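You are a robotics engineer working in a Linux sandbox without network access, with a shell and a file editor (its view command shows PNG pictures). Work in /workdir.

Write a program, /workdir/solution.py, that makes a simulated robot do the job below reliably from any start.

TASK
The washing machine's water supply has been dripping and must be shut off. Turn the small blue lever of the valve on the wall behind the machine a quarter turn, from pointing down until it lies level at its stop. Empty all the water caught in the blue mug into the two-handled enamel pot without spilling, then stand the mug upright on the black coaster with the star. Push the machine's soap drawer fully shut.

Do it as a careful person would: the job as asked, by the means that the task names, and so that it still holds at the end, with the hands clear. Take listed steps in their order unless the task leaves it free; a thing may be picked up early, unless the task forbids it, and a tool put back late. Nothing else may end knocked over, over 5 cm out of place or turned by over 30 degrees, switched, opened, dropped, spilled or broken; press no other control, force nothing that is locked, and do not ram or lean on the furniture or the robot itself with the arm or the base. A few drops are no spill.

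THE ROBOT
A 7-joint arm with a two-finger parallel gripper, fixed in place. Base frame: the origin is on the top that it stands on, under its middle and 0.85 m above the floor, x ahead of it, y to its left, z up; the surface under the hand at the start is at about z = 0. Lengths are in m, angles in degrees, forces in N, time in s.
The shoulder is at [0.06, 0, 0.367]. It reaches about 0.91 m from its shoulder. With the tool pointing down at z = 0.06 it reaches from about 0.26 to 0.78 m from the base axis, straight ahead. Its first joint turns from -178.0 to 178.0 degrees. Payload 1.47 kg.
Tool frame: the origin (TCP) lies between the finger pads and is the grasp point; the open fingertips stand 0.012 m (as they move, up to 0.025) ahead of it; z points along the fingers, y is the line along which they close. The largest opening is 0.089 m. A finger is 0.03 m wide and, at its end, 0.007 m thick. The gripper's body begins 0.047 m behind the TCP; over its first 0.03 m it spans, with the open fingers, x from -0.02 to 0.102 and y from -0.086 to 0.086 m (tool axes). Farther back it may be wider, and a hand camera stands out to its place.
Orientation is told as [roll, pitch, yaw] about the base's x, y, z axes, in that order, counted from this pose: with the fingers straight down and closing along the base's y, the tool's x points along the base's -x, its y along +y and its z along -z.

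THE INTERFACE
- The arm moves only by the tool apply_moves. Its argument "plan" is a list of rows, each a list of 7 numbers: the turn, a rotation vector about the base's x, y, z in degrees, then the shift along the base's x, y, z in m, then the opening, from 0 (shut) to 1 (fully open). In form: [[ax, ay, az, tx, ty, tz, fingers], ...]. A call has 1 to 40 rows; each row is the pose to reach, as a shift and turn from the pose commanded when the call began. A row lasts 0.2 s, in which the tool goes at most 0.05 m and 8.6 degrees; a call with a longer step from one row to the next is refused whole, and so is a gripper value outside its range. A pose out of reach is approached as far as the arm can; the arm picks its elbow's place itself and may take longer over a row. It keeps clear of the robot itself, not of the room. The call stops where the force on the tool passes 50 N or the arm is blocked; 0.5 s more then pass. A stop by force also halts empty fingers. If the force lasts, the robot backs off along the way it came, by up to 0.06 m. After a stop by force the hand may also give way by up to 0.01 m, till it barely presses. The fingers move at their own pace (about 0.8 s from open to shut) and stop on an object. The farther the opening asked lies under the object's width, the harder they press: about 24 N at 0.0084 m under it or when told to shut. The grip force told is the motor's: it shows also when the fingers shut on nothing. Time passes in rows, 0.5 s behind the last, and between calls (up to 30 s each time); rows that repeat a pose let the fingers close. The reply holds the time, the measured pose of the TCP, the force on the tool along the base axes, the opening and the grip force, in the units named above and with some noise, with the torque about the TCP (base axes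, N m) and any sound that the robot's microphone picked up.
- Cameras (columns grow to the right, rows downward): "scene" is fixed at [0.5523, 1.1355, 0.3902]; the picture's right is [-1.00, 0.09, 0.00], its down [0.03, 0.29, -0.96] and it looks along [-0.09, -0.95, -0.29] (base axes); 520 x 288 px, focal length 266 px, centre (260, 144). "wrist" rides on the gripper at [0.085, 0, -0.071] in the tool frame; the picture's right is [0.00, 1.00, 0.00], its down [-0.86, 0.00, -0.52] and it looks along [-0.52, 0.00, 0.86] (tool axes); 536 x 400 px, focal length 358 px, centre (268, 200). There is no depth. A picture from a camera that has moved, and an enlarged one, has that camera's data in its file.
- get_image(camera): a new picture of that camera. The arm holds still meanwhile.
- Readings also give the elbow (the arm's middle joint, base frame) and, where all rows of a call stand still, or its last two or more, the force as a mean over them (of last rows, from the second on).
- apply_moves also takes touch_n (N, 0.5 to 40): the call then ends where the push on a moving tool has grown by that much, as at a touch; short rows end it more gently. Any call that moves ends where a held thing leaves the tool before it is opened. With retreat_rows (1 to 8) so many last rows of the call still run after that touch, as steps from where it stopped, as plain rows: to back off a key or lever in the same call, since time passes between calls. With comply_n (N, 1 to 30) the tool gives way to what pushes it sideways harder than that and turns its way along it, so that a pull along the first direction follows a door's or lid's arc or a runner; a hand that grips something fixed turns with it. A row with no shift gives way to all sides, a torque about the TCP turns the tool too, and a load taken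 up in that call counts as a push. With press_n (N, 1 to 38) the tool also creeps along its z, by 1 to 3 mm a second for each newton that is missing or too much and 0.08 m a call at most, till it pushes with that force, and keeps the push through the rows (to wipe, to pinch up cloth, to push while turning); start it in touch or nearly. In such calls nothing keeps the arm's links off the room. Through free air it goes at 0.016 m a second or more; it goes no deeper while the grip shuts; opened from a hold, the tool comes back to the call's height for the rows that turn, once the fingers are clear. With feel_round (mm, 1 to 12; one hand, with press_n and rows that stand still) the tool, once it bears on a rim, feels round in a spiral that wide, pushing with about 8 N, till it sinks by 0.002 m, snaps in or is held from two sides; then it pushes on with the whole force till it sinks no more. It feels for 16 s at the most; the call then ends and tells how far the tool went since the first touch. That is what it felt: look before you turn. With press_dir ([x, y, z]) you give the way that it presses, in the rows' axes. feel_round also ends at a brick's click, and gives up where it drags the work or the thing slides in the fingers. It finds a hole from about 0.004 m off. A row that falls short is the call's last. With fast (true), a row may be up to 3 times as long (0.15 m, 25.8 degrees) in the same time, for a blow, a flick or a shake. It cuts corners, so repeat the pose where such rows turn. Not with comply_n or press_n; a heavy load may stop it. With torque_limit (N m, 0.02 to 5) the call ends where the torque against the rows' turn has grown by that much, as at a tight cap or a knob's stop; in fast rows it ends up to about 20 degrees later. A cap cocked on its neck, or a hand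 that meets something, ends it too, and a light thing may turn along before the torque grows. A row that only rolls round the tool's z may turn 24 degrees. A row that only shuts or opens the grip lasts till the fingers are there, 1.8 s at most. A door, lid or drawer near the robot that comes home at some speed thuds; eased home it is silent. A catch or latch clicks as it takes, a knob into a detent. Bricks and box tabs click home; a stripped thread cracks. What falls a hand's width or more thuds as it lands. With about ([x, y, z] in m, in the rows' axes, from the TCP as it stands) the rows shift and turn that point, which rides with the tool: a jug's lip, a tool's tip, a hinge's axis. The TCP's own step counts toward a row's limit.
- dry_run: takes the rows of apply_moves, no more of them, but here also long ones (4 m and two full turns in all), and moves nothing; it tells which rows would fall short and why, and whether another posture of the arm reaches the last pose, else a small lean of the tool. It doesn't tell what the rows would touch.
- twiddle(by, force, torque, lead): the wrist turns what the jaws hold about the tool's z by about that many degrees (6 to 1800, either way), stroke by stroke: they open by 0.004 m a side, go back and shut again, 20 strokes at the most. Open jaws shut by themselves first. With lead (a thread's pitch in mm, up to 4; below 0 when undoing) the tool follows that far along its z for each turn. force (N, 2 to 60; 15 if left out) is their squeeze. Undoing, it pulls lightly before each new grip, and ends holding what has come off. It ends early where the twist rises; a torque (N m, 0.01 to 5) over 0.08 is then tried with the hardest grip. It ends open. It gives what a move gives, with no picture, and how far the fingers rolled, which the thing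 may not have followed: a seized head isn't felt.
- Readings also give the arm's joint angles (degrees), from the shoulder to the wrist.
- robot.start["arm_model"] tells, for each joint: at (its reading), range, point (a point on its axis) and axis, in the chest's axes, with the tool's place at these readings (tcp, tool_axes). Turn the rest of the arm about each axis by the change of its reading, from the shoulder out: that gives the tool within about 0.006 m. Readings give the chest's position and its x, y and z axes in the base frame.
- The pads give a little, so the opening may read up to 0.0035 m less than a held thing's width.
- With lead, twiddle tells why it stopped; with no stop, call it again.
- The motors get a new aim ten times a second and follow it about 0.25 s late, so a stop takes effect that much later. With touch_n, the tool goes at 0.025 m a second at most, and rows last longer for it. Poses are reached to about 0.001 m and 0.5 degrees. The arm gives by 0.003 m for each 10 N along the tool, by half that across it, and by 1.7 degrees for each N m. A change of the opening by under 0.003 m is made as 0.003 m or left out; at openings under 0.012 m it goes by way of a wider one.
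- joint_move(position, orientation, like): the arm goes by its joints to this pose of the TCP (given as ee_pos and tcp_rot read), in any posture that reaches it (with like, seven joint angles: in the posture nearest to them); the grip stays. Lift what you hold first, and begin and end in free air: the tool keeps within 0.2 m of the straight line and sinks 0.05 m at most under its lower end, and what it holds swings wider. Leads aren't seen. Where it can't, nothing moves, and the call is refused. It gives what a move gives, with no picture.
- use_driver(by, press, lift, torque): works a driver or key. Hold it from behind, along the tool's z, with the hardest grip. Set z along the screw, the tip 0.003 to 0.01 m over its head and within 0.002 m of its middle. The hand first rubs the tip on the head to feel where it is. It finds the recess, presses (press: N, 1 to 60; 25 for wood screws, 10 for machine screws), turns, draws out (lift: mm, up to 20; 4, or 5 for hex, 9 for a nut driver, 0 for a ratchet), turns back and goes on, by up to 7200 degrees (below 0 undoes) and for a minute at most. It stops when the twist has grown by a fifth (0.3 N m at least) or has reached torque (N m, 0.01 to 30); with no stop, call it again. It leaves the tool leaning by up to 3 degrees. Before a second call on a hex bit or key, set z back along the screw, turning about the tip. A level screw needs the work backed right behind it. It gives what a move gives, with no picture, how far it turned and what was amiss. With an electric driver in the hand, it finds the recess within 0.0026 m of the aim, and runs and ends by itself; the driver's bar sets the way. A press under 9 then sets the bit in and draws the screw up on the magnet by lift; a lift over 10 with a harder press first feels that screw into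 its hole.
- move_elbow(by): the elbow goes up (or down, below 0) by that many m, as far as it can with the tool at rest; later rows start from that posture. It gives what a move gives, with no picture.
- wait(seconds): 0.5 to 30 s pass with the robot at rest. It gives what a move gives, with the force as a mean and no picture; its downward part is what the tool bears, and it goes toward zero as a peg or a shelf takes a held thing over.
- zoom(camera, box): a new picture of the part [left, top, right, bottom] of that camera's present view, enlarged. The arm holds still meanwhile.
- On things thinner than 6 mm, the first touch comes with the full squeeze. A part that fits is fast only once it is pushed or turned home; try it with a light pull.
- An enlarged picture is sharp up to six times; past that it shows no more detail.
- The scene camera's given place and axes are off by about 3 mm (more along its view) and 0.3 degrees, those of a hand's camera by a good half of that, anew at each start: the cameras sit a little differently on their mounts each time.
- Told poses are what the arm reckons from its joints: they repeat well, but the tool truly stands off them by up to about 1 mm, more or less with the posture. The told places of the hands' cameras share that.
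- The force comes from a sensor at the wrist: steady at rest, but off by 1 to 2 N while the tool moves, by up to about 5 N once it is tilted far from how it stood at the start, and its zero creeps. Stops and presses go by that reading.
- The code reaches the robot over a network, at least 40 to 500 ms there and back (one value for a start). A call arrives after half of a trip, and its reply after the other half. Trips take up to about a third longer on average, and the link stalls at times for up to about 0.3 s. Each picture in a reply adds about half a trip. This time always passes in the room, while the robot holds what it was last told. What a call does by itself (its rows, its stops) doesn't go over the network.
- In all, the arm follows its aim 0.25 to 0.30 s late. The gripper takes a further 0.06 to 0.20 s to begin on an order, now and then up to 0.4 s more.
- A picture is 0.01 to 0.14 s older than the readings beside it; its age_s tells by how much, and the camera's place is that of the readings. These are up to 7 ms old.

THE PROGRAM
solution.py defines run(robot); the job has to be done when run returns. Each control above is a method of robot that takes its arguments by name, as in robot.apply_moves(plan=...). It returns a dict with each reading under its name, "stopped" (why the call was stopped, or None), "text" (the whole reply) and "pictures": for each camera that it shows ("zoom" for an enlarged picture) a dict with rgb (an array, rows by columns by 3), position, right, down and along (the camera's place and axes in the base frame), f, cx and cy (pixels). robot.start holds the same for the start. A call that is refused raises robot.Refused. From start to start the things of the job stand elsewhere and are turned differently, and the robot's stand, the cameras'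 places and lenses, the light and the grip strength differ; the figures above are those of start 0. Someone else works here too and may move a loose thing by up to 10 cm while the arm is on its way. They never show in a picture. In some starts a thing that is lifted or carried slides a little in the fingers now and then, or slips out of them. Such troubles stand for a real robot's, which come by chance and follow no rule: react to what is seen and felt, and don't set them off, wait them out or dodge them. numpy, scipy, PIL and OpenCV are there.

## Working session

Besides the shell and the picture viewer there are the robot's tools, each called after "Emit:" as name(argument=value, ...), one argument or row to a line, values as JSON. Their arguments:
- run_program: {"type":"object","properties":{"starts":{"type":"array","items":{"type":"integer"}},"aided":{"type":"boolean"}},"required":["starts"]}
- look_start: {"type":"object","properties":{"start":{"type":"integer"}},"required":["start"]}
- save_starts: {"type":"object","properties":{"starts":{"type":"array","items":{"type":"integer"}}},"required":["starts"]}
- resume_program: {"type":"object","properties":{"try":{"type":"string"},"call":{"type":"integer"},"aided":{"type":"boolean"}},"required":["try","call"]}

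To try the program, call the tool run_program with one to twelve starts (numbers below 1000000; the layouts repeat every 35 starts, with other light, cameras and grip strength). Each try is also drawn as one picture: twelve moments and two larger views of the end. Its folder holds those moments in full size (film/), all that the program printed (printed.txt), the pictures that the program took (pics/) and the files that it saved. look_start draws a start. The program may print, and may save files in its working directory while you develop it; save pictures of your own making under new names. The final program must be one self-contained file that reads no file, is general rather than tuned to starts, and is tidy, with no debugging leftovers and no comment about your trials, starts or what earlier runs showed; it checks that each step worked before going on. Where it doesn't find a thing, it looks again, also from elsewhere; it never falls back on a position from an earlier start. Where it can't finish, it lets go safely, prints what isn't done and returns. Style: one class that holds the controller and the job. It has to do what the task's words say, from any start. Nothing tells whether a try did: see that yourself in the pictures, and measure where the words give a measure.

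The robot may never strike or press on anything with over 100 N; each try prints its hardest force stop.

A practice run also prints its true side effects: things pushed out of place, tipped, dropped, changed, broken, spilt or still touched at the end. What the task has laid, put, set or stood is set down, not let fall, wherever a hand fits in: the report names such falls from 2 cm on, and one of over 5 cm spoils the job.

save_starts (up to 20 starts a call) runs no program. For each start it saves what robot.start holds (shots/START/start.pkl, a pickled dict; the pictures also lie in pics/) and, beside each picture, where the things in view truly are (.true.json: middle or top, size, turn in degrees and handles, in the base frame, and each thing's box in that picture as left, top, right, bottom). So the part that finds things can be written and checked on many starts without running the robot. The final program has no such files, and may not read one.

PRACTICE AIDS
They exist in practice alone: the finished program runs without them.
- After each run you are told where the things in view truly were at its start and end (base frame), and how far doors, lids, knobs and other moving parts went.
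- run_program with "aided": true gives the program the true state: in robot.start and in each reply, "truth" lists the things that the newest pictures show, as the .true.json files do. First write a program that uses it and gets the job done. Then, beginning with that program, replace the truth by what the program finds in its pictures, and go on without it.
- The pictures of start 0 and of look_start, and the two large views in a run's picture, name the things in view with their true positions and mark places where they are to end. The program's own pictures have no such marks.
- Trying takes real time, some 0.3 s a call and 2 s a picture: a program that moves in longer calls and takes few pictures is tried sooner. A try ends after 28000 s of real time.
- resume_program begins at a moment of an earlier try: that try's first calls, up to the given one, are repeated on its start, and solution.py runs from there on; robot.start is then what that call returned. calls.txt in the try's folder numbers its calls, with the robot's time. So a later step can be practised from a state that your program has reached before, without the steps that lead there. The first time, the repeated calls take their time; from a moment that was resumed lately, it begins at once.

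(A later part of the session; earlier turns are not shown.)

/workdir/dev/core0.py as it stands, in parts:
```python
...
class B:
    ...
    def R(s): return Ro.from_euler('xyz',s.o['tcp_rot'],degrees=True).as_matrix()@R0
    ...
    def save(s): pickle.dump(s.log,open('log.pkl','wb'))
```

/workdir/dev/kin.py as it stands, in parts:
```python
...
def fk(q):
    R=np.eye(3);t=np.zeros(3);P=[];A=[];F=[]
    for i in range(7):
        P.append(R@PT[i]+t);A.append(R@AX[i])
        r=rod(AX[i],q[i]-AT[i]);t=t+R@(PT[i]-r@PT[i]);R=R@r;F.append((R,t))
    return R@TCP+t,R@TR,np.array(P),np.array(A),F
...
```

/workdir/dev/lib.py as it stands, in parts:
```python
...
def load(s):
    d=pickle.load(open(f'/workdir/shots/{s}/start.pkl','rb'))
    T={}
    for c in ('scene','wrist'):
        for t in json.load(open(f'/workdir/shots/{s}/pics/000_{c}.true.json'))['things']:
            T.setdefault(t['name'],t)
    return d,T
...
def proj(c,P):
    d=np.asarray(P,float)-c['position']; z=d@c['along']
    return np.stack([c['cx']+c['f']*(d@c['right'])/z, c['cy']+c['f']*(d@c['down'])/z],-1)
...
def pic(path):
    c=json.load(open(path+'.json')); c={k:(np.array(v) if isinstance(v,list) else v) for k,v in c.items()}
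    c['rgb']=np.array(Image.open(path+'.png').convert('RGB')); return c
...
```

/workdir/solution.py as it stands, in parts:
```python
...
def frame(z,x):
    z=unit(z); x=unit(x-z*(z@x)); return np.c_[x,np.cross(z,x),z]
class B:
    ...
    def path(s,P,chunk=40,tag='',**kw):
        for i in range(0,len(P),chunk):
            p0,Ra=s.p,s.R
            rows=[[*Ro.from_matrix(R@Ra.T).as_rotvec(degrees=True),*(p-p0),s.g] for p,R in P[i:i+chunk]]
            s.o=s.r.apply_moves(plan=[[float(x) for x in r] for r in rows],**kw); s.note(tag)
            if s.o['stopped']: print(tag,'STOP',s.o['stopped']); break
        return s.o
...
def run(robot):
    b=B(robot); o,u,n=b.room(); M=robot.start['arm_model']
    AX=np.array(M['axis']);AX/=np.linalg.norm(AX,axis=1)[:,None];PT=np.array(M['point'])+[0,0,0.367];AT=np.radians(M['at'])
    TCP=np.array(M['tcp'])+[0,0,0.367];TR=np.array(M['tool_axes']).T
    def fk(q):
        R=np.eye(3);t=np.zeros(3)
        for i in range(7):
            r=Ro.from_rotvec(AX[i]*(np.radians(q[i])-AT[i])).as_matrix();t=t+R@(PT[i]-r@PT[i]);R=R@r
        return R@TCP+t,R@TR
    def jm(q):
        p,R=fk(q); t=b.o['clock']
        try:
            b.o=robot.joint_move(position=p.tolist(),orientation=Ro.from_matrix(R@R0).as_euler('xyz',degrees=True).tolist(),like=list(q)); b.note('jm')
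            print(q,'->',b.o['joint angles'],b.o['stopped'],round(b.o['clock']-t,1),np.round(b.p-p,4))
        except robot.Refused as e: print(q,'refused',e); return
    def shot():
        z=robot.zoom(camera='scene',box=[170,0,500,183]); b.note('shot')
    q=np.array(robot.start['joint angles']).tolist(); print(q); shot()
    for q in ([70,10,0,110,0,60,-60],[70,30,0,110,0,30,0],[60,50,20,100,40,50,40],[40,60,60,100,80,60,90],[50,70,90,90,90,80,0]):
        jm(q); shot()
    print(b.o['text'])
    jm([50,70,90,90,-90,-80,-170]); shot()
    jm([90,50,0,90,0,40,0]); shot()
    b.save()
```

Emit:
run_program(
  starts=[32],
  aided=true,
)

```text
start 32: the program ran to its end; ended at 21 s after 15 calls; force stops 0; side effects: none; picture: runs/007_start32/film.png
truly, at the start (base frame, m): washer stop valve lever middle [0.758, 0.133, 0.226], turned to 0.0 degrees (shut 0.0, open 90.0); mug middle [0.201, 0.196, 0.048], turned 173.0 degrees; enamel dye pot middle [0.402, 0.353, 0.05], turned -42.0 degrees; powdered coaster middle [0.706, 0.116, 0.004], turned -160.0 degrees; washing machine soap drawer middle [0.412, 0.557, -0.08], slid to 0.1 (shut 0.0, open 0.2)
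truly, at the end (base frame, m): washer stop valve lever middle [0.758, 0.133, 0.226], turned to 0.0 degrees (shut 0.0, open 90.0); mug middle [0.201, 0.196, 0.048], turned 173.0 degrees; enamel dye pot middle [0.402, 0.353, 0.05], turned -42.0 degrees; powdered coaster middle [0.706, 0.116, 0.004], turned -160.0 degrees; washing machine soap drawer middle [0.412, 0.557, -0.08], slid to 0.1 (shut 0.0, open 0.2); washing machine program dial middle [0.29, 0.424, -0.073], turned to -0.0 degrees (shut 0.0, open 315.0)
truly, parts that move: washer stop valve lever turns from 0 (shut) to 90 (open) degrees: 0 at the start, 0 to 0 on the way, 0 at the end; washing machine soap drawer slides from 0 (shut) to 200 (open) mm: 100 at the start, 100 to 100 on the way, 100 at the end; washing machine program dial turns from 0 (shut) to 315 (open) degrees: -0 at the start, -0 to -0 on the way, -0 at the end; washing machine power button slides from 0 (shut) to 2 (open) mm: -0 at the start, -0 to -0 on the way, -0 at the end
[61.1, -18.0, 5.6, 125.3, 1.8, 72.6, -114.1]
[70, 10, 0, 110, 0, 60, -60] -> [67.4, 10.4, 2.7, 109.5, -0.4, 60.5, -59.5] None 2.0 [-0.0001  0.0007  0.    ]
[70, 30, 0, 110, 0, 30, 0] -> [69.1, 30.0, 0.9, 110.1, -0.8, 29.9, 0.6] None 2.0 [-0.0005 -0.0005 -0.0003]
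[60, 50, 20, 100, 40, 50, 40] -> [59.7, 50.1, 20.5, 100.1, 39.4, 49.7, 40.6] None 1.7 [-0.0005 -0.     -0.    ]
[40, 60, 60, 100, 80, 60, 90] -> [40.3, 59.9, 59.7, 99.9, 80.1, 60.2, 90.0] None 2.7 [-0.0005  0.0003 -0.0009]
[50, 70, 90, 90, 90, 80, 0] -> [49.9, 69.1, 89.2, 90.2, 91.0, 80.6, -0.1] None 2.8 [-0.0008  0.0001 -0.    ]
clock: 11.2
ee_pos: [-0.1602, 0.5361, 0.7097]
tcp_rot: [-159.8, -9.6, -43.5]
wrist_force: [0.4, -0.4, 0.3]
wrist_torque: [-0.01, -0.07, -0.07]
opening: 0.0888
finger_force: 0.0
joint angles: [49.9, 69.1, 89.2, 90.2, 91.0, 80.6, -0.1]
elbow: [0.1961, 0.2429, 0.471]
chest position: [-0.0, 0.0, 0.3669]
chest axes: [[1.0, 0.0, 0.0], [0.0, 1.0, 0.0], [0.0, 0.0, 1.0]]
[50, 70, 90, 90, -90, -80, -170] -> [50.0, 68.3, 88.4, 90.2, -88.3, -81.5, -170.1] None 5.2 [-0.0004  0.     -0.0003]
[90, 50, 0, 90, 0, 40, 0] -> [89.1, 50.2, 1.2, 89.8, -1.5, 40.2, 0.9] None 4.7 [-0.0001  0.0005 -0.0002]
```

```bash
cd /workdir/dev; cat > armfit.py <<'E'
from lib import *
from kin import *
import glob
# link, from, to, radius (arm straight up, relative to shoulder)
CAPS=[(0,(0,0,-0.26),(0,0,-0.07),0.047),(0,(0,-0.02,-0.06),(0,-0.025,0),0.047),
(1,(0,0,0),(0,0.07,0),0.047),(1,(0,0.07,0),(0,0.06,0.08),0.046),(1,(0,0.06,0.08),(0,0,0.15),0.046),
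(2,(0,0,0.15),(0,0,0.22),0.044),(2,(0,0,0.22),(0.052,0.02,0.293),0.044),
(3,(0.052,0.02,0.293),(0.052,-0.06,0.293),0.044),(3,(0.052,-0.06,0.293),(0,-0.05,0.36),0.042),(3,(0,-0.05,0.36),(-0.025,0,0.43),0.04),
(4,(-0.025,0,0.43),(-0.025,0,0.52),0.039),(4,(-0.025,0,0.52),(-0.025,0.06,0.59),0.036),(4,(-0.025,0.06,0.59),(-0.025,0.06,0.636),0.036),
(5,(-0.025,-0.03,0.636),(-0.025,0.02,0.636),0.039),(5,(-0.101,0,0.62),(-0.101,0,0.70),0.039),
(6,(-0.101,0,0.70),(-0.101,0,0.80),0.04)]
F0=fk(np.zeros(7))[4]
def spheres(q):
    F=fk(q)[4];out=[]
    for l,a,b,r in CAPS:
        for t in np.linspace(0,1,5):
            p=np.array(a)*(1-t)+np.array(b)*t+[0.06,0,0.367]
            R0,t0=F0[l];R,tt=F[l]
            out.append((R@(R0.T@(p-t0))+tt,r,l))
    return out
L=[l for t,l in pickle.load(open('/workdir/runs/007_start32/log.pkl','rb')) if t=='shot']
fs=sorted(glob.glob('/workdir/runs/007_start32/pics/*zoom.png'));tiles=[]
for l,f in zip(L,fs):
    c=pic(f[:-4]);k=2.0
    img=cv2.resize(c['rgb'],None,fx=k,fy=k,interpolation=cv2.INTER_CUBIC);m=np.zeros(img.shape[:2],np.uint8)
    for p,r,i in spheres(np.radians(l['joint angles'])):
        uv=proj(c,p)*k;z=(p-c['position'])@c['along'];cv2.circle(m,tuple(uv.astype(int)),int(r*c['f']/z*k),255,-1)
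    cv2.drawContours(img,cv2.findContours(m,cv2.RETR_LIST,cv2.CHAIN_APPROX_NONE)[0],-1,(255,0,0),1)
    tiles.append(img[:500,200:720])
Image.fromarray(np.vstack([np.hstack(tiles[:4]),np.hstack(tiles[4:8])])).save('m.png')
E
python3 armfit.py
```

```text
(no output)
```

View /workdir/dev/m.png

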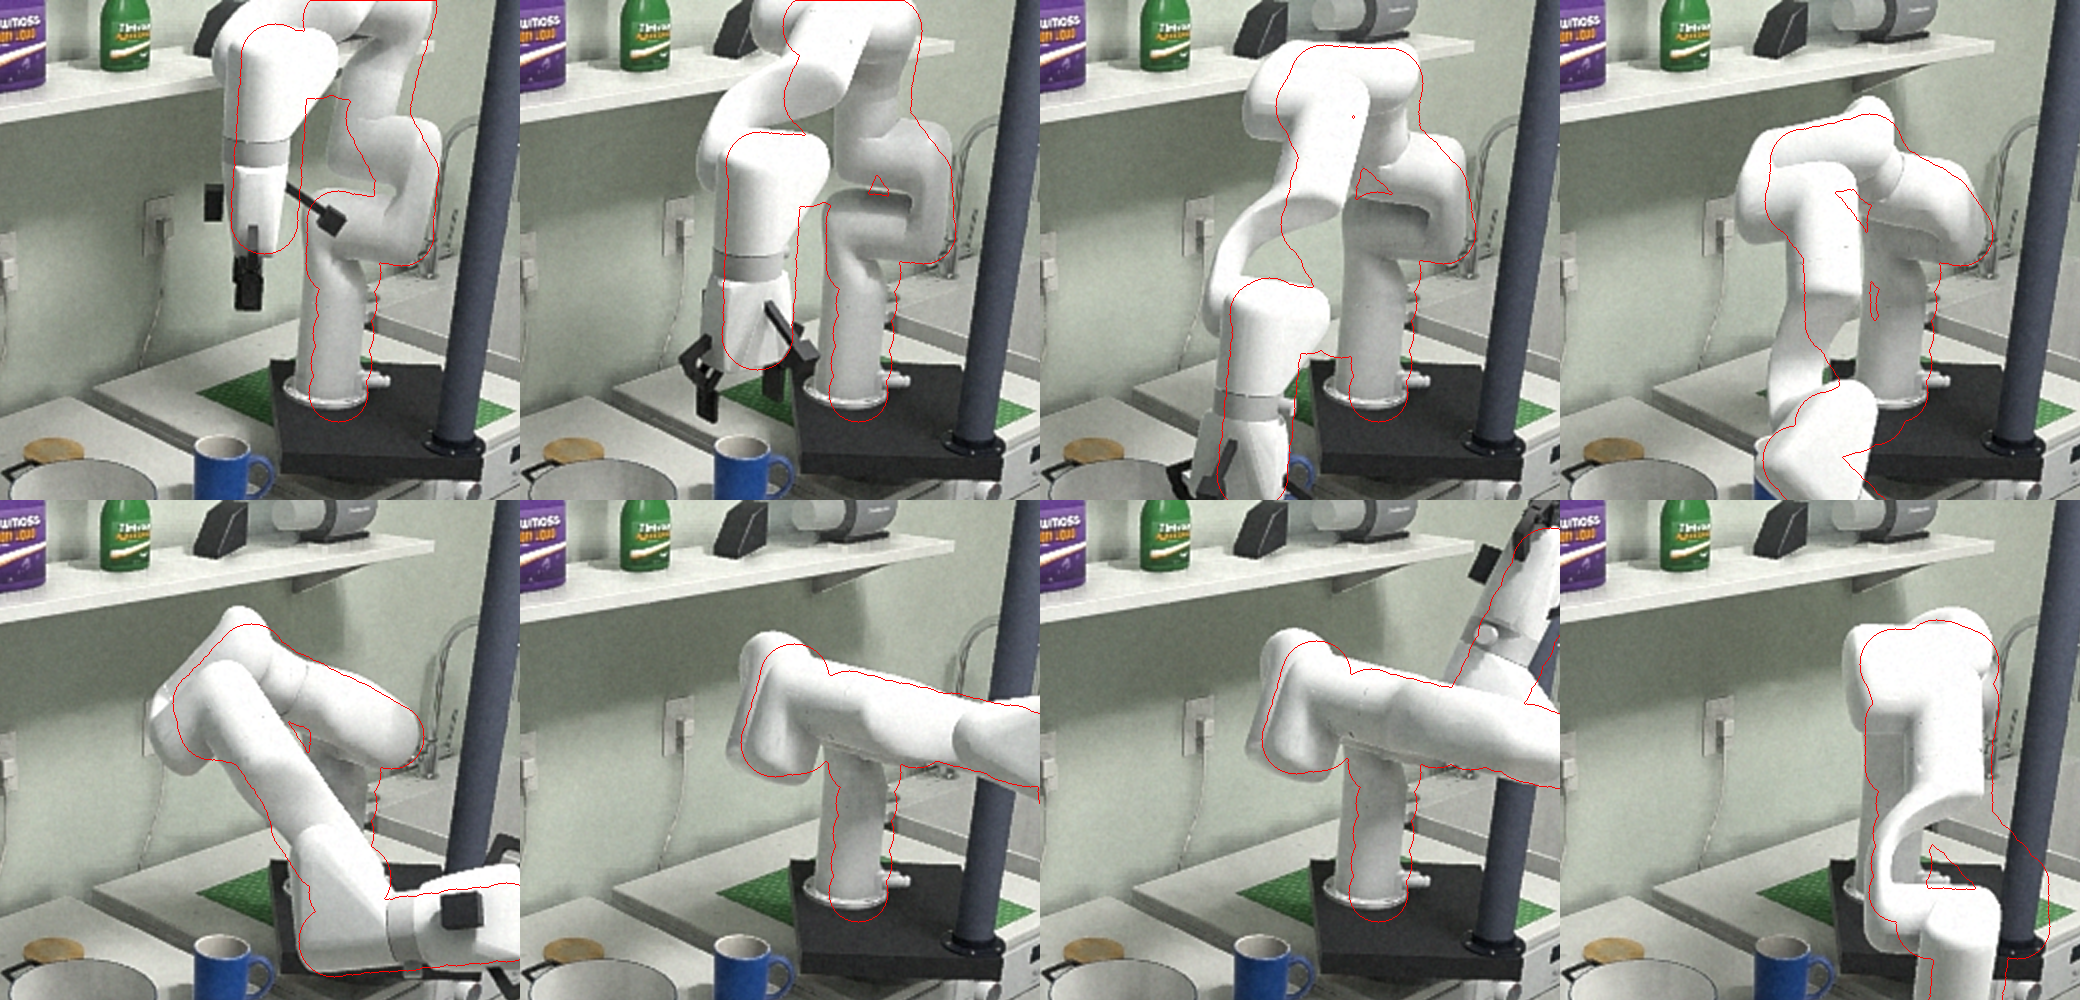

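```bash
cd /workdir/dev; python3 - <<'E'
import re
s=open('armfit.py').read()
a=s.index('CAPS=[');b=s.index('F0=')
s=s[:a]+'''CAPS=[(0,(0,0,-0.26),(0,0,-0.07),0.047),(0,(0,-0.005,-0.06),(0,-0.005,0),0.047),
(1,(0,0,0),(0,0.085,0),0.048),(1,(0,0.085,0),(0,0.08,0.09),0.046),(1,(0,0.08,0.09),(0,0,0.11),0.047),
(2,(0,0,0.11),(0,0,0.21),0.045),(2,(0,0,0.21),(0.052,0.025,0.293),0.046),
(3,(0.052,0.025,0.293),(0.052,-0.07,0.293),0.046),(3,(0.052,-0.07,0.293),(-0.015,-0.065,0.34),0.045),(3,(-0.015,-0.065,0.34),(-0.025,0,0.36),0.043),
(4,(-0.025,0,0.36),(-0.025,0,0.51),0.04),(4,(-0.025,0,0.51),(-0.025,-0.06,0.57),0.036),(4,(-0.025,-0.06,0.57),(-0.025,-0.06,0.64),0.038),
(5,(-0.025,-0.03,0.636),(-0.03,0.015,0.636),0.04),(5,(-0.04,0.01,0.636),(-0.101,0,0.62),0.042),(5,(-0.101,0,0.62),(-0.101,0,0.70),0.04),
(6,(-0.101,0,0.70),(-0.101,0,0.80),0.04)]
'''+s[b:]
s=s.replace("c=pic(f[:-4]);","c=pic(f[:-4]);c['cx']-=3.5;c['cy']-=1;")
open('armfit.py','w').write(s)
E
python3 armfit.py; python3 -c "
from PIL import Image
i=Image.open('m.png'); i.resize((i.width*3//4,i.height*3//4),Image.LANCZOS).save('m.png')"
```

```text
(no output)
```

View /workdir/dev/m.png

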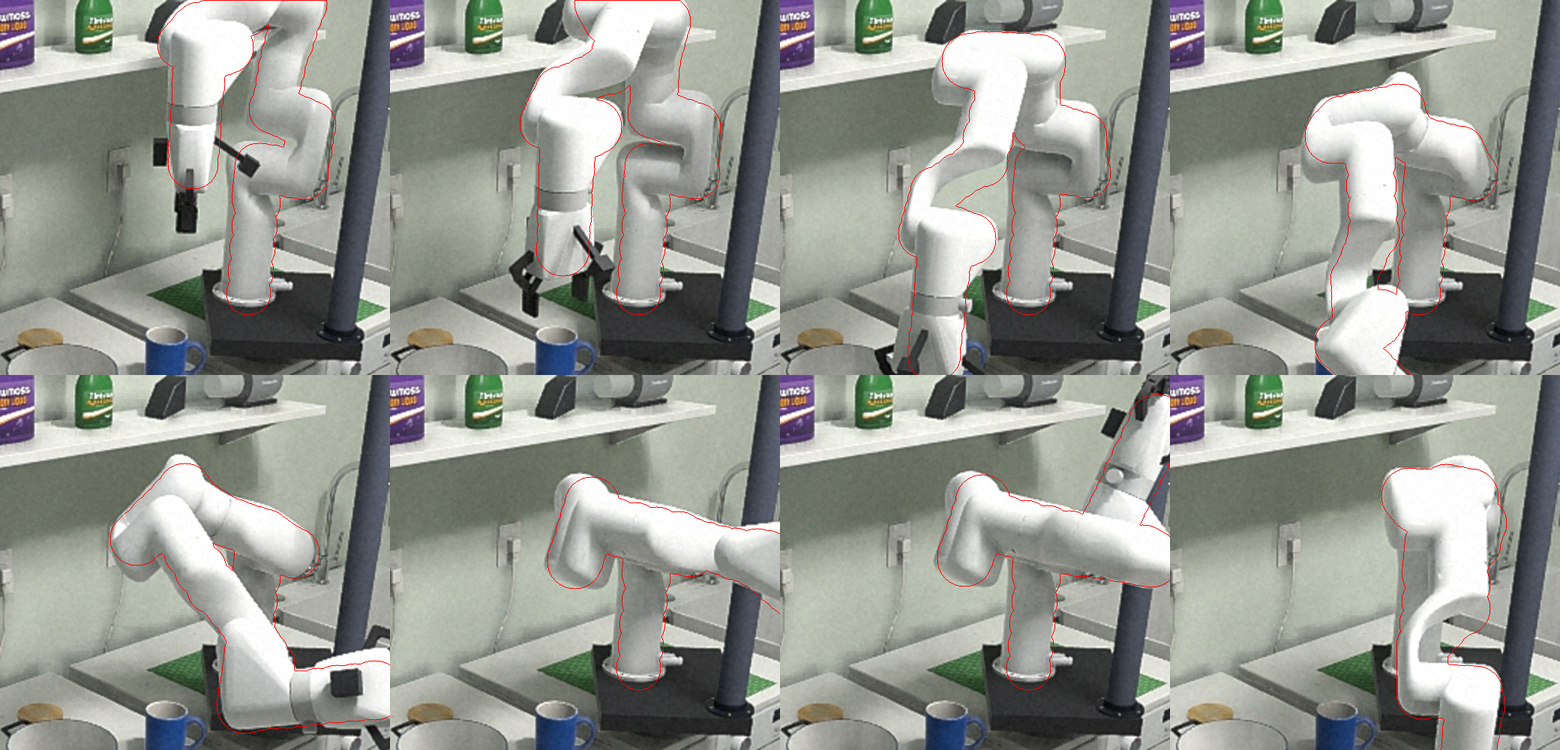

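```bash
mkdir -p /workdir/dev/parts; cd /workdir/dev/parts; cat > a_head.py <<'E'
"""Shut the stop valve, empty the mug into the pot, stand it on the coaster, shut the drawer."""
import cv2
import numpy as np
from scipy import ndimage, optimize
from scipy.spatial.transform import Rotation

X, Y, Z = np.eye(3)
TOOL_AT_REST = np.diag([-1.0, 1.0, -1.0])
CAMERA_IN_TOOL = np.array([[0, -0.856, -0.517, 0.085], [1, 0, 0, 0], [0, -0.517, 0.856, -0.071], [0, 0, 0, 1]])
FULL_OPENING = 0.089

# Sizes of the things, in m.
MUG_R, MUG_H = 0.039, 0.095
POT_R, POT_H = 0.0945, 0.1
COASTER_R, COASTER_H = 0.048, 0.008
TOP_WIDTH, TOP_DEPTH = 0.6, 0.55
LEVER_LENGTH, LEVER_WIDTH, LEVER_HEEL = 0.064, 0.014, 0.008
DRAWER_WIDTH, DRAWER_TRAVEL = 0.21, 0.2

# The arm as capsules (link, end, end, radius), from the shoulder, with all joints at zero.
ARM_CAPSULES = [
    (0, (0, 0, -0.22), (0, 0, 0), 0.05), (1, (0, 0.085, 0), (0, 0.08, 0.09), 0.05),
    (2, (0, 0, 0.11), (0, 0, 0.21), 0.048), (3, (0.052, 0.025, 0.29), (0.052, -0.07, 0.29), 0.052),
    (3, (-0.015, -0.065, 0.325), (-0.025, 0, 0.35), 0.05), (4, (-0.025, 0, 0.41), (-0.025, 0, 0.51), 0.043),
    (4, (-0.025, -0.05, 0.565), (-0.025, -0.06, 0.64), 0.04), (5, (-0.03, 0.01, 0.636), (-0.101, 0, 0.62), 0.044),
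    (5, (-0.101, 0, 0.67), (-0.101, 0, 0.72), 0.045)]
# The hand as spheres (x, y, z, radius) in the tool frame.
PALM = [(0, 0, -0.082, 0.038), (0, 0.025, -0.12, 0.04), (0, -0.025, -0.12, 0.04), (-0.043, 0, -0.115, 0.021),
        (0.06, 0, -0.105, 0.014), (0.09, 0, -0.08, 0.021)]
OPEN_HAND = np.array(PALM + [(0, s * y, z, r) for s in (-1, 1) for y, z, r in
                             ((0.046, 0, 0.016), (0.052, -0.03, 0.018), (0.068, -0.065, 0.021), (0.055, -0.095, 0.02))])
SHUT_HAND = np.array(PALM + [(0, s * y, z, r) for s in (-1, 1) for y, z, r in
                             ((0.008, -0.015, 0.017), (0.03, -0.05, 0.021), (0.045, -0.085, 0.021))])

AMPLE, LEAST = 0.04, 0.008   # the margin that a motion aims for, and the least that it may have


class Trouble(Exception):
    """A step could not be done."""


def unit(v):
    return v / np.linalg.norm(v, axis=-1, keepdims=True)


def wrap(angle):
    return (angle + np.pi) % (2 * np.pi) - np.pi


def heading(angle):
    """The level direction(s) at these angles from the x axis."""
    return np.stack([np.cos(angle), np.sin(angle), np.zeros_like(angle)], -1)


def pose(turn=np.zeros(3), shift=np.zeros(3)):
    """4 x 4 pose(s) from rotation vector(s) and shift(s)."""
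    turn, shift = np.broadcast_arrays(np.asarray(turn, float), np.asarray(shift, float))
    out = np.zeros(turn.shape[:-1] + (4, 4))
    out[..., :3, :3] = Rotation.from_rotvec(turn.reshape(-1, 3).copy()).as_matrix().reshape(turn.shape + (3,))
    out[..., :3, 3] = shift
    out[..., 3, 3] = 1
    return out


def aimed(place, z, x):
    """Pose(s) at `place` with the z axis along `z` and the x axis as near to `x` as can be."""
    place, z, x = np.broadcast_arrays(place, unit(z), x)
    y = unit(np.cross(z, x))
    out = pose(shift=place)
    out[..., :3, :3] = np.stack([np.cross(y, z), y, z], -1)
    return out


def turn_between(a, b):
    """The rotation vector(s) that bring the pose(s) a into the orientation of b."""
    m = b[..., :3, :3] @ np.swapaxes(a[..., :3, :3], -1, -2)
    v = np.stack([m[..., 2, 1] - m[..., 1, 2], m[..., 0, 2] - m[..., 2, 0], m[..., 1, 0] - m[..., 0, 1]], -1) / 2
    sine = np.linalg.norm(v, axis=-1, keepdims=True) + 1e-12
    return v / sine * np.arctan2(sine, (np.trace(m, axis1=-2, axis2=-1)[..., None] - 1) / 2)


def blend(a, b, part):
    """The pose(s) that part of the way from a to b."""
    out = pose(turn_between(a, b) * part) @ a
    out[..., :3, 3] = a[..., :3, 3] + (b[..., :3, 3] - a[..., :3, 3]) * part
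    return out


def between(a, b, steps):
    return [blend(a, b, (k + 1) / steps) for k in range(steps)]


def carried(frame, points):
    """Points (..., n, 3) given in the frame(s), in the outer frame."""
    return points @ np.swapaxes(frame[..., :3, :3], -1, -2) + frame[..., None, :3, 3]


def box_distance(points, low, high):
    low, high = np.float32(low), np.float32(high)
    out = np.abs(points - (low + high) / 2) - (high - low) / 2
    x, y, z = out[..., 0], out[..., 1], out[..., 2]
    outside = np.sqrt(np.maximum(x, 0) ** 2 + np.maximum(y, 0) ** 2 + np.maximum(z, 0) ** 2)
    return outside + np.minimum(np.maximum(np.maximum(x, y), z), 0)


def post_distance(points, foot, radius, top):
    side = np.hypot(points[..., 0] - float(foot[0]), points[..., 1] - float(foot[1])) - radius
    above = points[..., 2] - top
    return np.hypot(np.maximum(side, 0), np.maximum(above, 0)) + np.minimum(np.maximum(side, above), 0)


E
cat > c_arm.py <<'E'
    # ------------------------------------------------------------------ the arm's model

    def build_arm(self, model, chest):
        axes, points = unit(np.array(model["axis"])), np.array(model["point"]) + chest
        self.limits = np.radians(model["range"])
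        self.limits[3] = np.radians([5, 172])
        self.set_joints(axes, points)
        home = self.links(-np.radians(model["at"]))
        tool = pose(shift=np.array(model["tcp"]) + chest)
        tool[:3, :3] = Rotation.from_matrix(np.array(model["tool_axes"]).T).as_matrix()
        self.tool_at_zero = home[6] @ tool
        self.set_joints(np.array([f[:3, :3] @ a for f, a in zip(home, axes)]),
                        np.array([f[:3, :3] @ p + f[:3, 3] for f, p in zip(home, points)]))
        self.shoulder = self.joint_points[0]
        self.arm_spheres = [[] for _ in range(6)]
        for link, a, b, radius in ARM_CAPSULES:
            count = int(np.linalg.norm(np.subtract(a, b)) / 0.06) + 2
            self.arm_spheres[link] += [(*p, radius) for p in np.linspace(a, b, count) + self.shoulder]
        self.arm_spheres = [np.array(s) for s in self.arm_spheres]

    def set_joints(self, axes, points):
        self.joint_axes, self.joint_points = axes, points
        self.twists = np.zeros((7, 4, 4))
        self.twists[:, :3, :3] = np.cross(np.eye(3), axes[:, None])
        self.twists[:, :3, 3] = np.cross(points, axes)

    def links(self, q):
        """How each link has moved from its place at zero, for posture(s) q."""
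        frames = []
        for i, twist in enumerate(self.twists):
            angle = q[..., i, None, None]
            step = np.eye(4) + np.sin(angle) * twist + (1 - np.cos(angle)) * (twist @ twist)
            frames.append(frames[-1] @ step if frames else step)
        return frames

    def tool_of(self, q):
        return self.links(q)[6] @ self.tool_at_zero

    def jacobian(self, q):
        frames = self.links(q)
        tool = frames[6] @ self.tool_at_zero
        axes = np.stack([f[..., :3, :3] @ a for f, a in zip(frames, self.joint_axes)], -2)
        points = np.stack([f[..., :3, :3] @ p + f[..., :3, 3] for f, p in zip(frames, self.joint_points)], -2)
        columns = np.concatenate([np.cross(axes, tool[..., None, :3, 3] - points), 0.3 * axes], -1)
        return np.swapaxes(columns, -1, -2), tool

    def solve(self, q, goal, rounds):
        """Move posture(s) q to the goal pose(s) with the least joint motion, as the arm does itself.

        Also gives how well each does: below zero where it falls short, small near a singular posture."""
        for done in range(rounds + 1):
            jac, tool = self.jacobian(q)
            error = np.concatenate([goal[..., :3, 3] - tool[..., :3, 3], 0.3 * turn_between(tool, goal)], -1)
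            gram = jac @ np.swapaxes(jac, -1, -2)
            if done < rounds:
                step = (np.swapaxes(jac, -1, -2) @ np.linalg.solve(gram + 1e-4 * np.eye(6), error[..., None]))[..., 0]
                q = q + step / np.maximum(1, np.abs(step).max(-1, keepdims=True) / 0.5)
        ease = 25 * np.sqrt(np.abs(np.linalg.det(gram)))
        return q, np.where(np.linalg.norm(error, axis=-1) < 0.002, ease, -1)

    def postures(self, goals):
        """One posture for each goal pose, from random seeds, and how well it reaches it."""
        seeds = self.rng.uniform(self.limits[:, 0], self.limits[:, 1], (len(goals), 7)) * 0.8
        near = self.rng.random(len(goals)) < 0.4
        seeds[near] = self.q + self.rng.normal(0, 0.5, (near.sum(), 7))
        q, ease = self.solve(seeds, goals, 22)
        middle = self.limits.mean(1)
        return middle + wrap(q - middle), ease

    def margin(self, q, hand, load=None, ignore=()):
        """How far posture(s) q stay from the room, the robot itself and the joints' ends (m, or alike)."""
        frames = self.links(q)
        tool = frames[6] @ self.tool_at_zero
        groups = list(zip(frames, self.arm_spheres)) + [(tool, hand)] + ([] if load is None else [(tool, load)])
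        centres = [carried(f, s[..., :3]).astype(np.float32) for f, s in groups]
        radii = [np.broadcast_to(s[..., 3], c.shape[:-1]).astype(np.float32) for (_, s), c in zip(groups, centres)]
        points, size = np.concatenate(centres[2:], -2), np.concatenate(radii[2:], -1)
        room = carried(np.linalg.inv(self.room).astype(np.float32), points)
        free = np.minimum(box_distance(points, (-0.15, -0.135, 0), (0.155, 0.21, 0.1)),
                          post_distance(points, (-0.11, 0.17), 0.045, 2.0))
        for name, (low, high) in self.boxes().items():
            if name not in ignore:
                distance = box_distance(room, low, high)
                if name == "machines" and load is not None:
                    distance[..., -load.shape[-2]:] = 1
                free = np.minimum(free, distance)
        for name, foot, radius, top in self.posts():
            if name not in ignore:
                free = np.minimum(free, post_distance(points, foot, radius, top))
        worst = (free - size).min(-1)
        for inner, outer, spare in ((slice(0, 2), slice(4, None), 0.01), (slice(2, 3), slice(5, None), 0.01),
                                    (slice(3, 5), slice(6, None), -0.01)):
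            a, b = np.concatenate(centres[inner], -2), np.concatenate(centres[outer], -2)
            gap = (a * a).sum(-1)[..., None] + (b * b).sum(-1)[..., None, :] - 2 * a @ np.swapaxes(b, -1, -2)
            gap = np.sqrt(np.maximum(gap, 0)) - np.concatenate(radii[outer], -1)[..., None, :]
            worst = np.minimum(worst, (gap.min(-1) - np.concatenate(radii[inner], -1)).min(-1) - spare)
        return np.minimum(worst, 0.13 * np.minimum(q - self.limits[:, 0], self.limits[:, 1] - q).min(-1))

    def boxes(self):
        """What the arm keeps out of, in the room's frame: x along the wall, y out of it, the top's middle at 0."""
        back, front = -TOP_DEPTH / 2, TOP_DEPTH / 2
        boxes = {"machines": ((-2, -2, -1), (2, front, 0)),
                 "knobs and door": ((-2, -2, -1), (2, front + 0.06, -0.15)),
                 "wall": ((-2, -2, -1), (2, back, 2)),
                 "shelf": ((-2, -2, 0.515), (2, back + 0.215, 2)),
                 "brackets": ((-2, -2, 0.44), (2, back + 0.13, 2)),
                 "drawer": ((-TOP_WIDTH / 2, 0, -0.15), (TOP_WIDTH / 2, front + 0.15, -0.015))}
        if self.pivot is not None:
            x, y, z = self.to_room(self.pivot)
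            boxes["valve"] = ((x - 0.06, -2, z - 0.06), (x + 0.06, y + 0.005, z + 0.025))
            boxes["hose"] = ((x - 0.03, -2, 0), (x + 0.03, y - 0.018, z))
        return boxes

    def posts(self):
        """The loose things as upright cylinders: name, foot, radius, top."""
        posts = []
        if self.pot is not None:
            if self.pot_yaw is None:
                posts.append(("pot", self.pot, POT_R + 0.045, POT_H))
            else:
                posts.append(("pot", self.pot, POT_R + 0.002, POT_H))
                posts += [("pot", self.pot + s * heading(self.pot_yaw), 0.035, POT_H - 0.008) for s in (-0.113, 0.113)]
        if self.mug is not None:
            top = self.mug[2] + MUG_H
            if self.mug_yaw is None:
                posts.append(("mug", self.mug, 2 * MUG_R, top))
            else:
                posts.append(("mug", self.mug, MUG_R, top))
                posts += [("mug", self.mug + s * heading(self.mug_yaw), 0.01, top - 0.008) for s in (0.05, 0.068)]
        return posts

    def to_room(self, point):
        return (point - self.room[:3, 3]) @ self.room[:3, :3]

    def rehearse(self, q, score, path, hand, load=None, ignore=()):
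        """Follow the poses of `path` from postures q; gives the last postures and the least margins."""
        q, score = q.copy(), np.minimum(score, AMPLE)
        for goal in path:
            live = np.flatnonzero(score > 0)
            if len(live):
                goal = np.broadcast_to(goal, (len(q), 4, 4))[live]
                q[live], ease = self.solve(q[live], goal, 3)
                held = load if load is None or load.ndim == 2 else load[live]
                score[live] = np.minimum(score[live], np.minimum(ease, self.margin(q[live], hand, held, ignore)))
        return q, score

    def route(self, goal, hand, load=None):
        """A clear way by the joints from the present posture to `goal`, or None."""
        part = np.linspace(0, 1, int(np.clip(np.abs(goal - self.q).max() / 0.09, 8, 50)))
        line = self.q + part[:, None] * (goal - self.q)
        bends = np.sin(np.pi * part[:, None] * np.arange(1, 4)) / np.arange(1, 4)
        ends = self.margin(line[[0, -1]], hand, load)
        wanted = np.minimum(AMPLE, np.minimum(ends[0] - 0.002 + 0.12 * part, ends[1] - 0.002 + 0.12 * (1 - part)))
        shapes, best = np.zeros((1, 3, 7)), None
        for attempt in range(12):
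            ways = line + bends @ shapes
            lack = np.maximum(wanted - self.margin(ways, hand, load), 0)
            cost = lack.max(1) + 2 * lack.mean(1) + 0.003 * (shapes ** 2).sum((1, 2))
            order = np.argsort(cost)
            best = ways[order[0]], lack[order[0]].max()
            if best[1] < 0.003 and attempt != 1:
                break
            parents = shapes[order[self.rng.integers(0, min(6, len(order)), 90)]]
            spread = self.rng.uniform(0.05, 0.7 if attempt < 2 else 0.3, (90, 1, 1))
            shapes = np.concatenate([shapes[order[:3]], parents + spread * self.rng.normal(size=(90, 3, 7))])
        return best[0] if best[1] < 0.012 else None

E
cat > d_move.py <<'E'
    # ------------------------------------------------------------------ moving

    def take(self, reply):
        self.state = reply
        self.q = np.radians(reply["joint angles"])
        self.tool = pose(shift=reply["ee_pos"])
        self.tool[:3, :3] = Rotation.from_euler("xyz", reply["tcp_rot"], degrees=True).as_matrix() @ TOOL_AT_REST
        return reply

    def force(self):
        return np.array(self.take(self.robot.wait(seconds=0.5))["wrist_force"])

    def set_grip(self, opening):
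        self.grip = opening
        self.take(self.robot.apply_moves(plan=[[0.0] * 6 + [opening]] * 2))

    def hand(self):
        return OPEN_HAND if self.grip > 0.3 or self.hold is not None else SHUT_HAND

    def glide(self, path, speed=0.1, spin=22.0, **options):
        """Lead the tool through these poses, easing in and out; gives why it was stopped, or None."""
        knots = [self.tool] + list(path)
        spans = np.array([max(np.linalg.norm(b[:3, 3] - a[:3, 3]) / speed,
                              np.degrees(np.linalg.norm(turn_between(a, b))) / spin, 1e-6)
                          for a, b in zip(knots, knots[1:])])
        times = np.r_[0, np.cumsum(spans)]
        steps = int(np.ceil(times[-1] / 0.2)) + 4
        for calls in np.array_split(np.arange(steps), int(np.ceil(steps / 40))):
            pace = np.minimum(4, np.minimum(calls - calls[0], calls[-1] - calls) + 1.0)
            moments = times[-1] * (calls[0] + len(calls) * np.cumsum(pace) / pace.sum()) / steps
            rows = []
            for moment in moments:
                k = min(np.searchsorted(times, moment, "right") - 1, len(spans) - 1)
                goal = blend(knots[k], knots[k + 1], (moment - times[k]) / spans[k])
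                rows.append([*np.degrees(turn_between(self.tool, goal)), *(goal - self.tool)[:3, 3], self.grip])
            stopped = self.take(self.robot.apply_moves(plan=np.array(rows).tolist(), **options))["stopped"]
            if stopped:
                return stopped
        return None

    def hop(self, q):
        goal = self.tool_of(q)
        angles = Rotation.from_matrix(goal[:3, :3] @ TOOL_AT_REST).as_euler("xyz", degrees=True)
        try:
            self.take(self.robot.joint_move(position=goal[:3, 3].tolist(), orientation=angles.tolist(),
                                            like=np.degrees(q).tolist()))
        except self.robot.Refused as refusal:
            self.log("hop refused", refusal, np.degrees(self.q).round(), np.degrees(q).round())  #DEV
            return False
        if self.state["stopped"] or np.abs(self.q - q).max() > 0.1: self.log("hop off", self.state["stopped"], np.degrees(self.q).round(), np.degrees(q).round())  #DEV
        return not self.state["stopped"] and np.abs(self.q - q).max() < 0.35

    def travel(self, goal, load=None):
        """Go by the joints to this posture; tells whether the arm got there."""
        for _ in range(3):
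            way = self.route(goal, self.hand(), load)
            if way is None:
                return False
            at = 0
            while at < len(way) - 1:
                to = at + 1
                while to < len(way) - 1 and self.is_short_cut(way[at:to + 2]):
                    to += 1
                if not self.hop(way[to]):
                    break
                at = to
            else:
                return True
        return False

    def is_short_cut(self, way):
        """Whether one straight joint move stays close to this stretch of a way."""
        straight = np.linspace(way[0], way[-1], len(way))
        tips = self.tool_of(way)[:, :3, 3]
        return (np.abs(straight - way).max() < 0.02 and np.abs(way[-1] - way[0]).max() < 1.0
                and np.abs(tips - np.linspace(tips[0], tips[-1], len(way))).max() < 0.03)

    def go_to_best(self, q, score, what, cost=0.0, load=None):
        """Travel to the best of the postures q that can be got to; gives its index."""
        worth = score - cost - 0.002 * np.linalg.norm(q - self.q, axis=1)
        for i in [i for i in np.argsort(-worth) if score[i] > LEAST][:12]:
            if self.travel(q[i], load):
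                self.log("at", what, "margin %.3f" % score[i], "of", (score > LEAST).sum(), np.degrees(self.q).round())  #DEV
                return i
        raise Trouble(f"the arm finds no clear way to {what}")

E
cat > /workdir/dev/offl.py <<'E'
# offline stand-in for the robot: kinematics only
import sys, time, pickle, json, numpy as np, importlib.util
sys.path.insert(0,'/workdir/dev')
from lib import load, room
def mod(path='/workdir/solution.py'):
    sp=importlib.util.spec_from_file_location('sol',path); m=importlib.util.module_from_spec(sp); sp.loader.exec_module(m); return m
E
cat > t_test.py <<'E'
class Job:
    def log(self,*a): print(*a)
    def __init__(self, robot):
        self.robot = robot; self.rng=np.random.default_rng(0)
        self.take(robot.start)
        self.build_arm(robot.start["arm_model"], np.array(robot.start["chest position"]))
        self.room=self.pivot=self.pot=self.pot_yaw=self.mug=self.mug_yaw=self.hold=None; self.grip=1
E
cat a_head.py t_test.py c_arm.py d_move.py > /workdir/dev/t1.py; cd /workdir/dev; cat > t1run.py <<'E'
from offl import *
import types
m=mod('t1.py')
for s in range(0,35,3):
    d,T=load(s); o,R=room(T)
    j=m.Job(types.SimpleNamespace(start=d))
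    j.room=np.eye(4); j.room[:3,:3]=R; j.room[:3,3]=o+R@[-0.13,0.245,0]
    j.pivot=np.array(T['washer stop valve lever']['pivot'])
    jac,tool=j.jacobian(j.q)
    print(s,np.abs(tool-j.tool).max().round(4),j.margin(j.q,m.OPEN_HAND).round(3),j.solve(j.q,j.tool,2)[1].round(3))
t=time.time();q,e=j.postures(np.broadcast_to(j.tool,(2000,4,4)));print(time.time()-t,(e>0).mean(),np.percentile(e[e>0],[1,10,50,90]))
t=time.time();g=j.margin(q,m.OPEN_HAND);print(time.time()-t,((g>0.02)&(e>0)).mean())
E
python3 t1run.py
```

```text
0 0.0013 0.073 0.042
3 0.0016 0.012 0.039
6 0.0003 0.009 0.037
9 0.0007 -0.005 0.038
12 0.0007 -0.004 0.039
15 0.0011 0.075 0.043
18 0.0011 0.076 0.046
21 0.0011 0.021 0.044
24 0.0013 -0.003 0.042
27 0.0017 0.069 0.045
30 0.0012 0.005 0.035
33 0.0017 -0.02 0.007
0.1082010269165039 0.9985 [0.00236329 0.00354309 0.00705779 0.00854796]
0.02902960777282715 0.0
```

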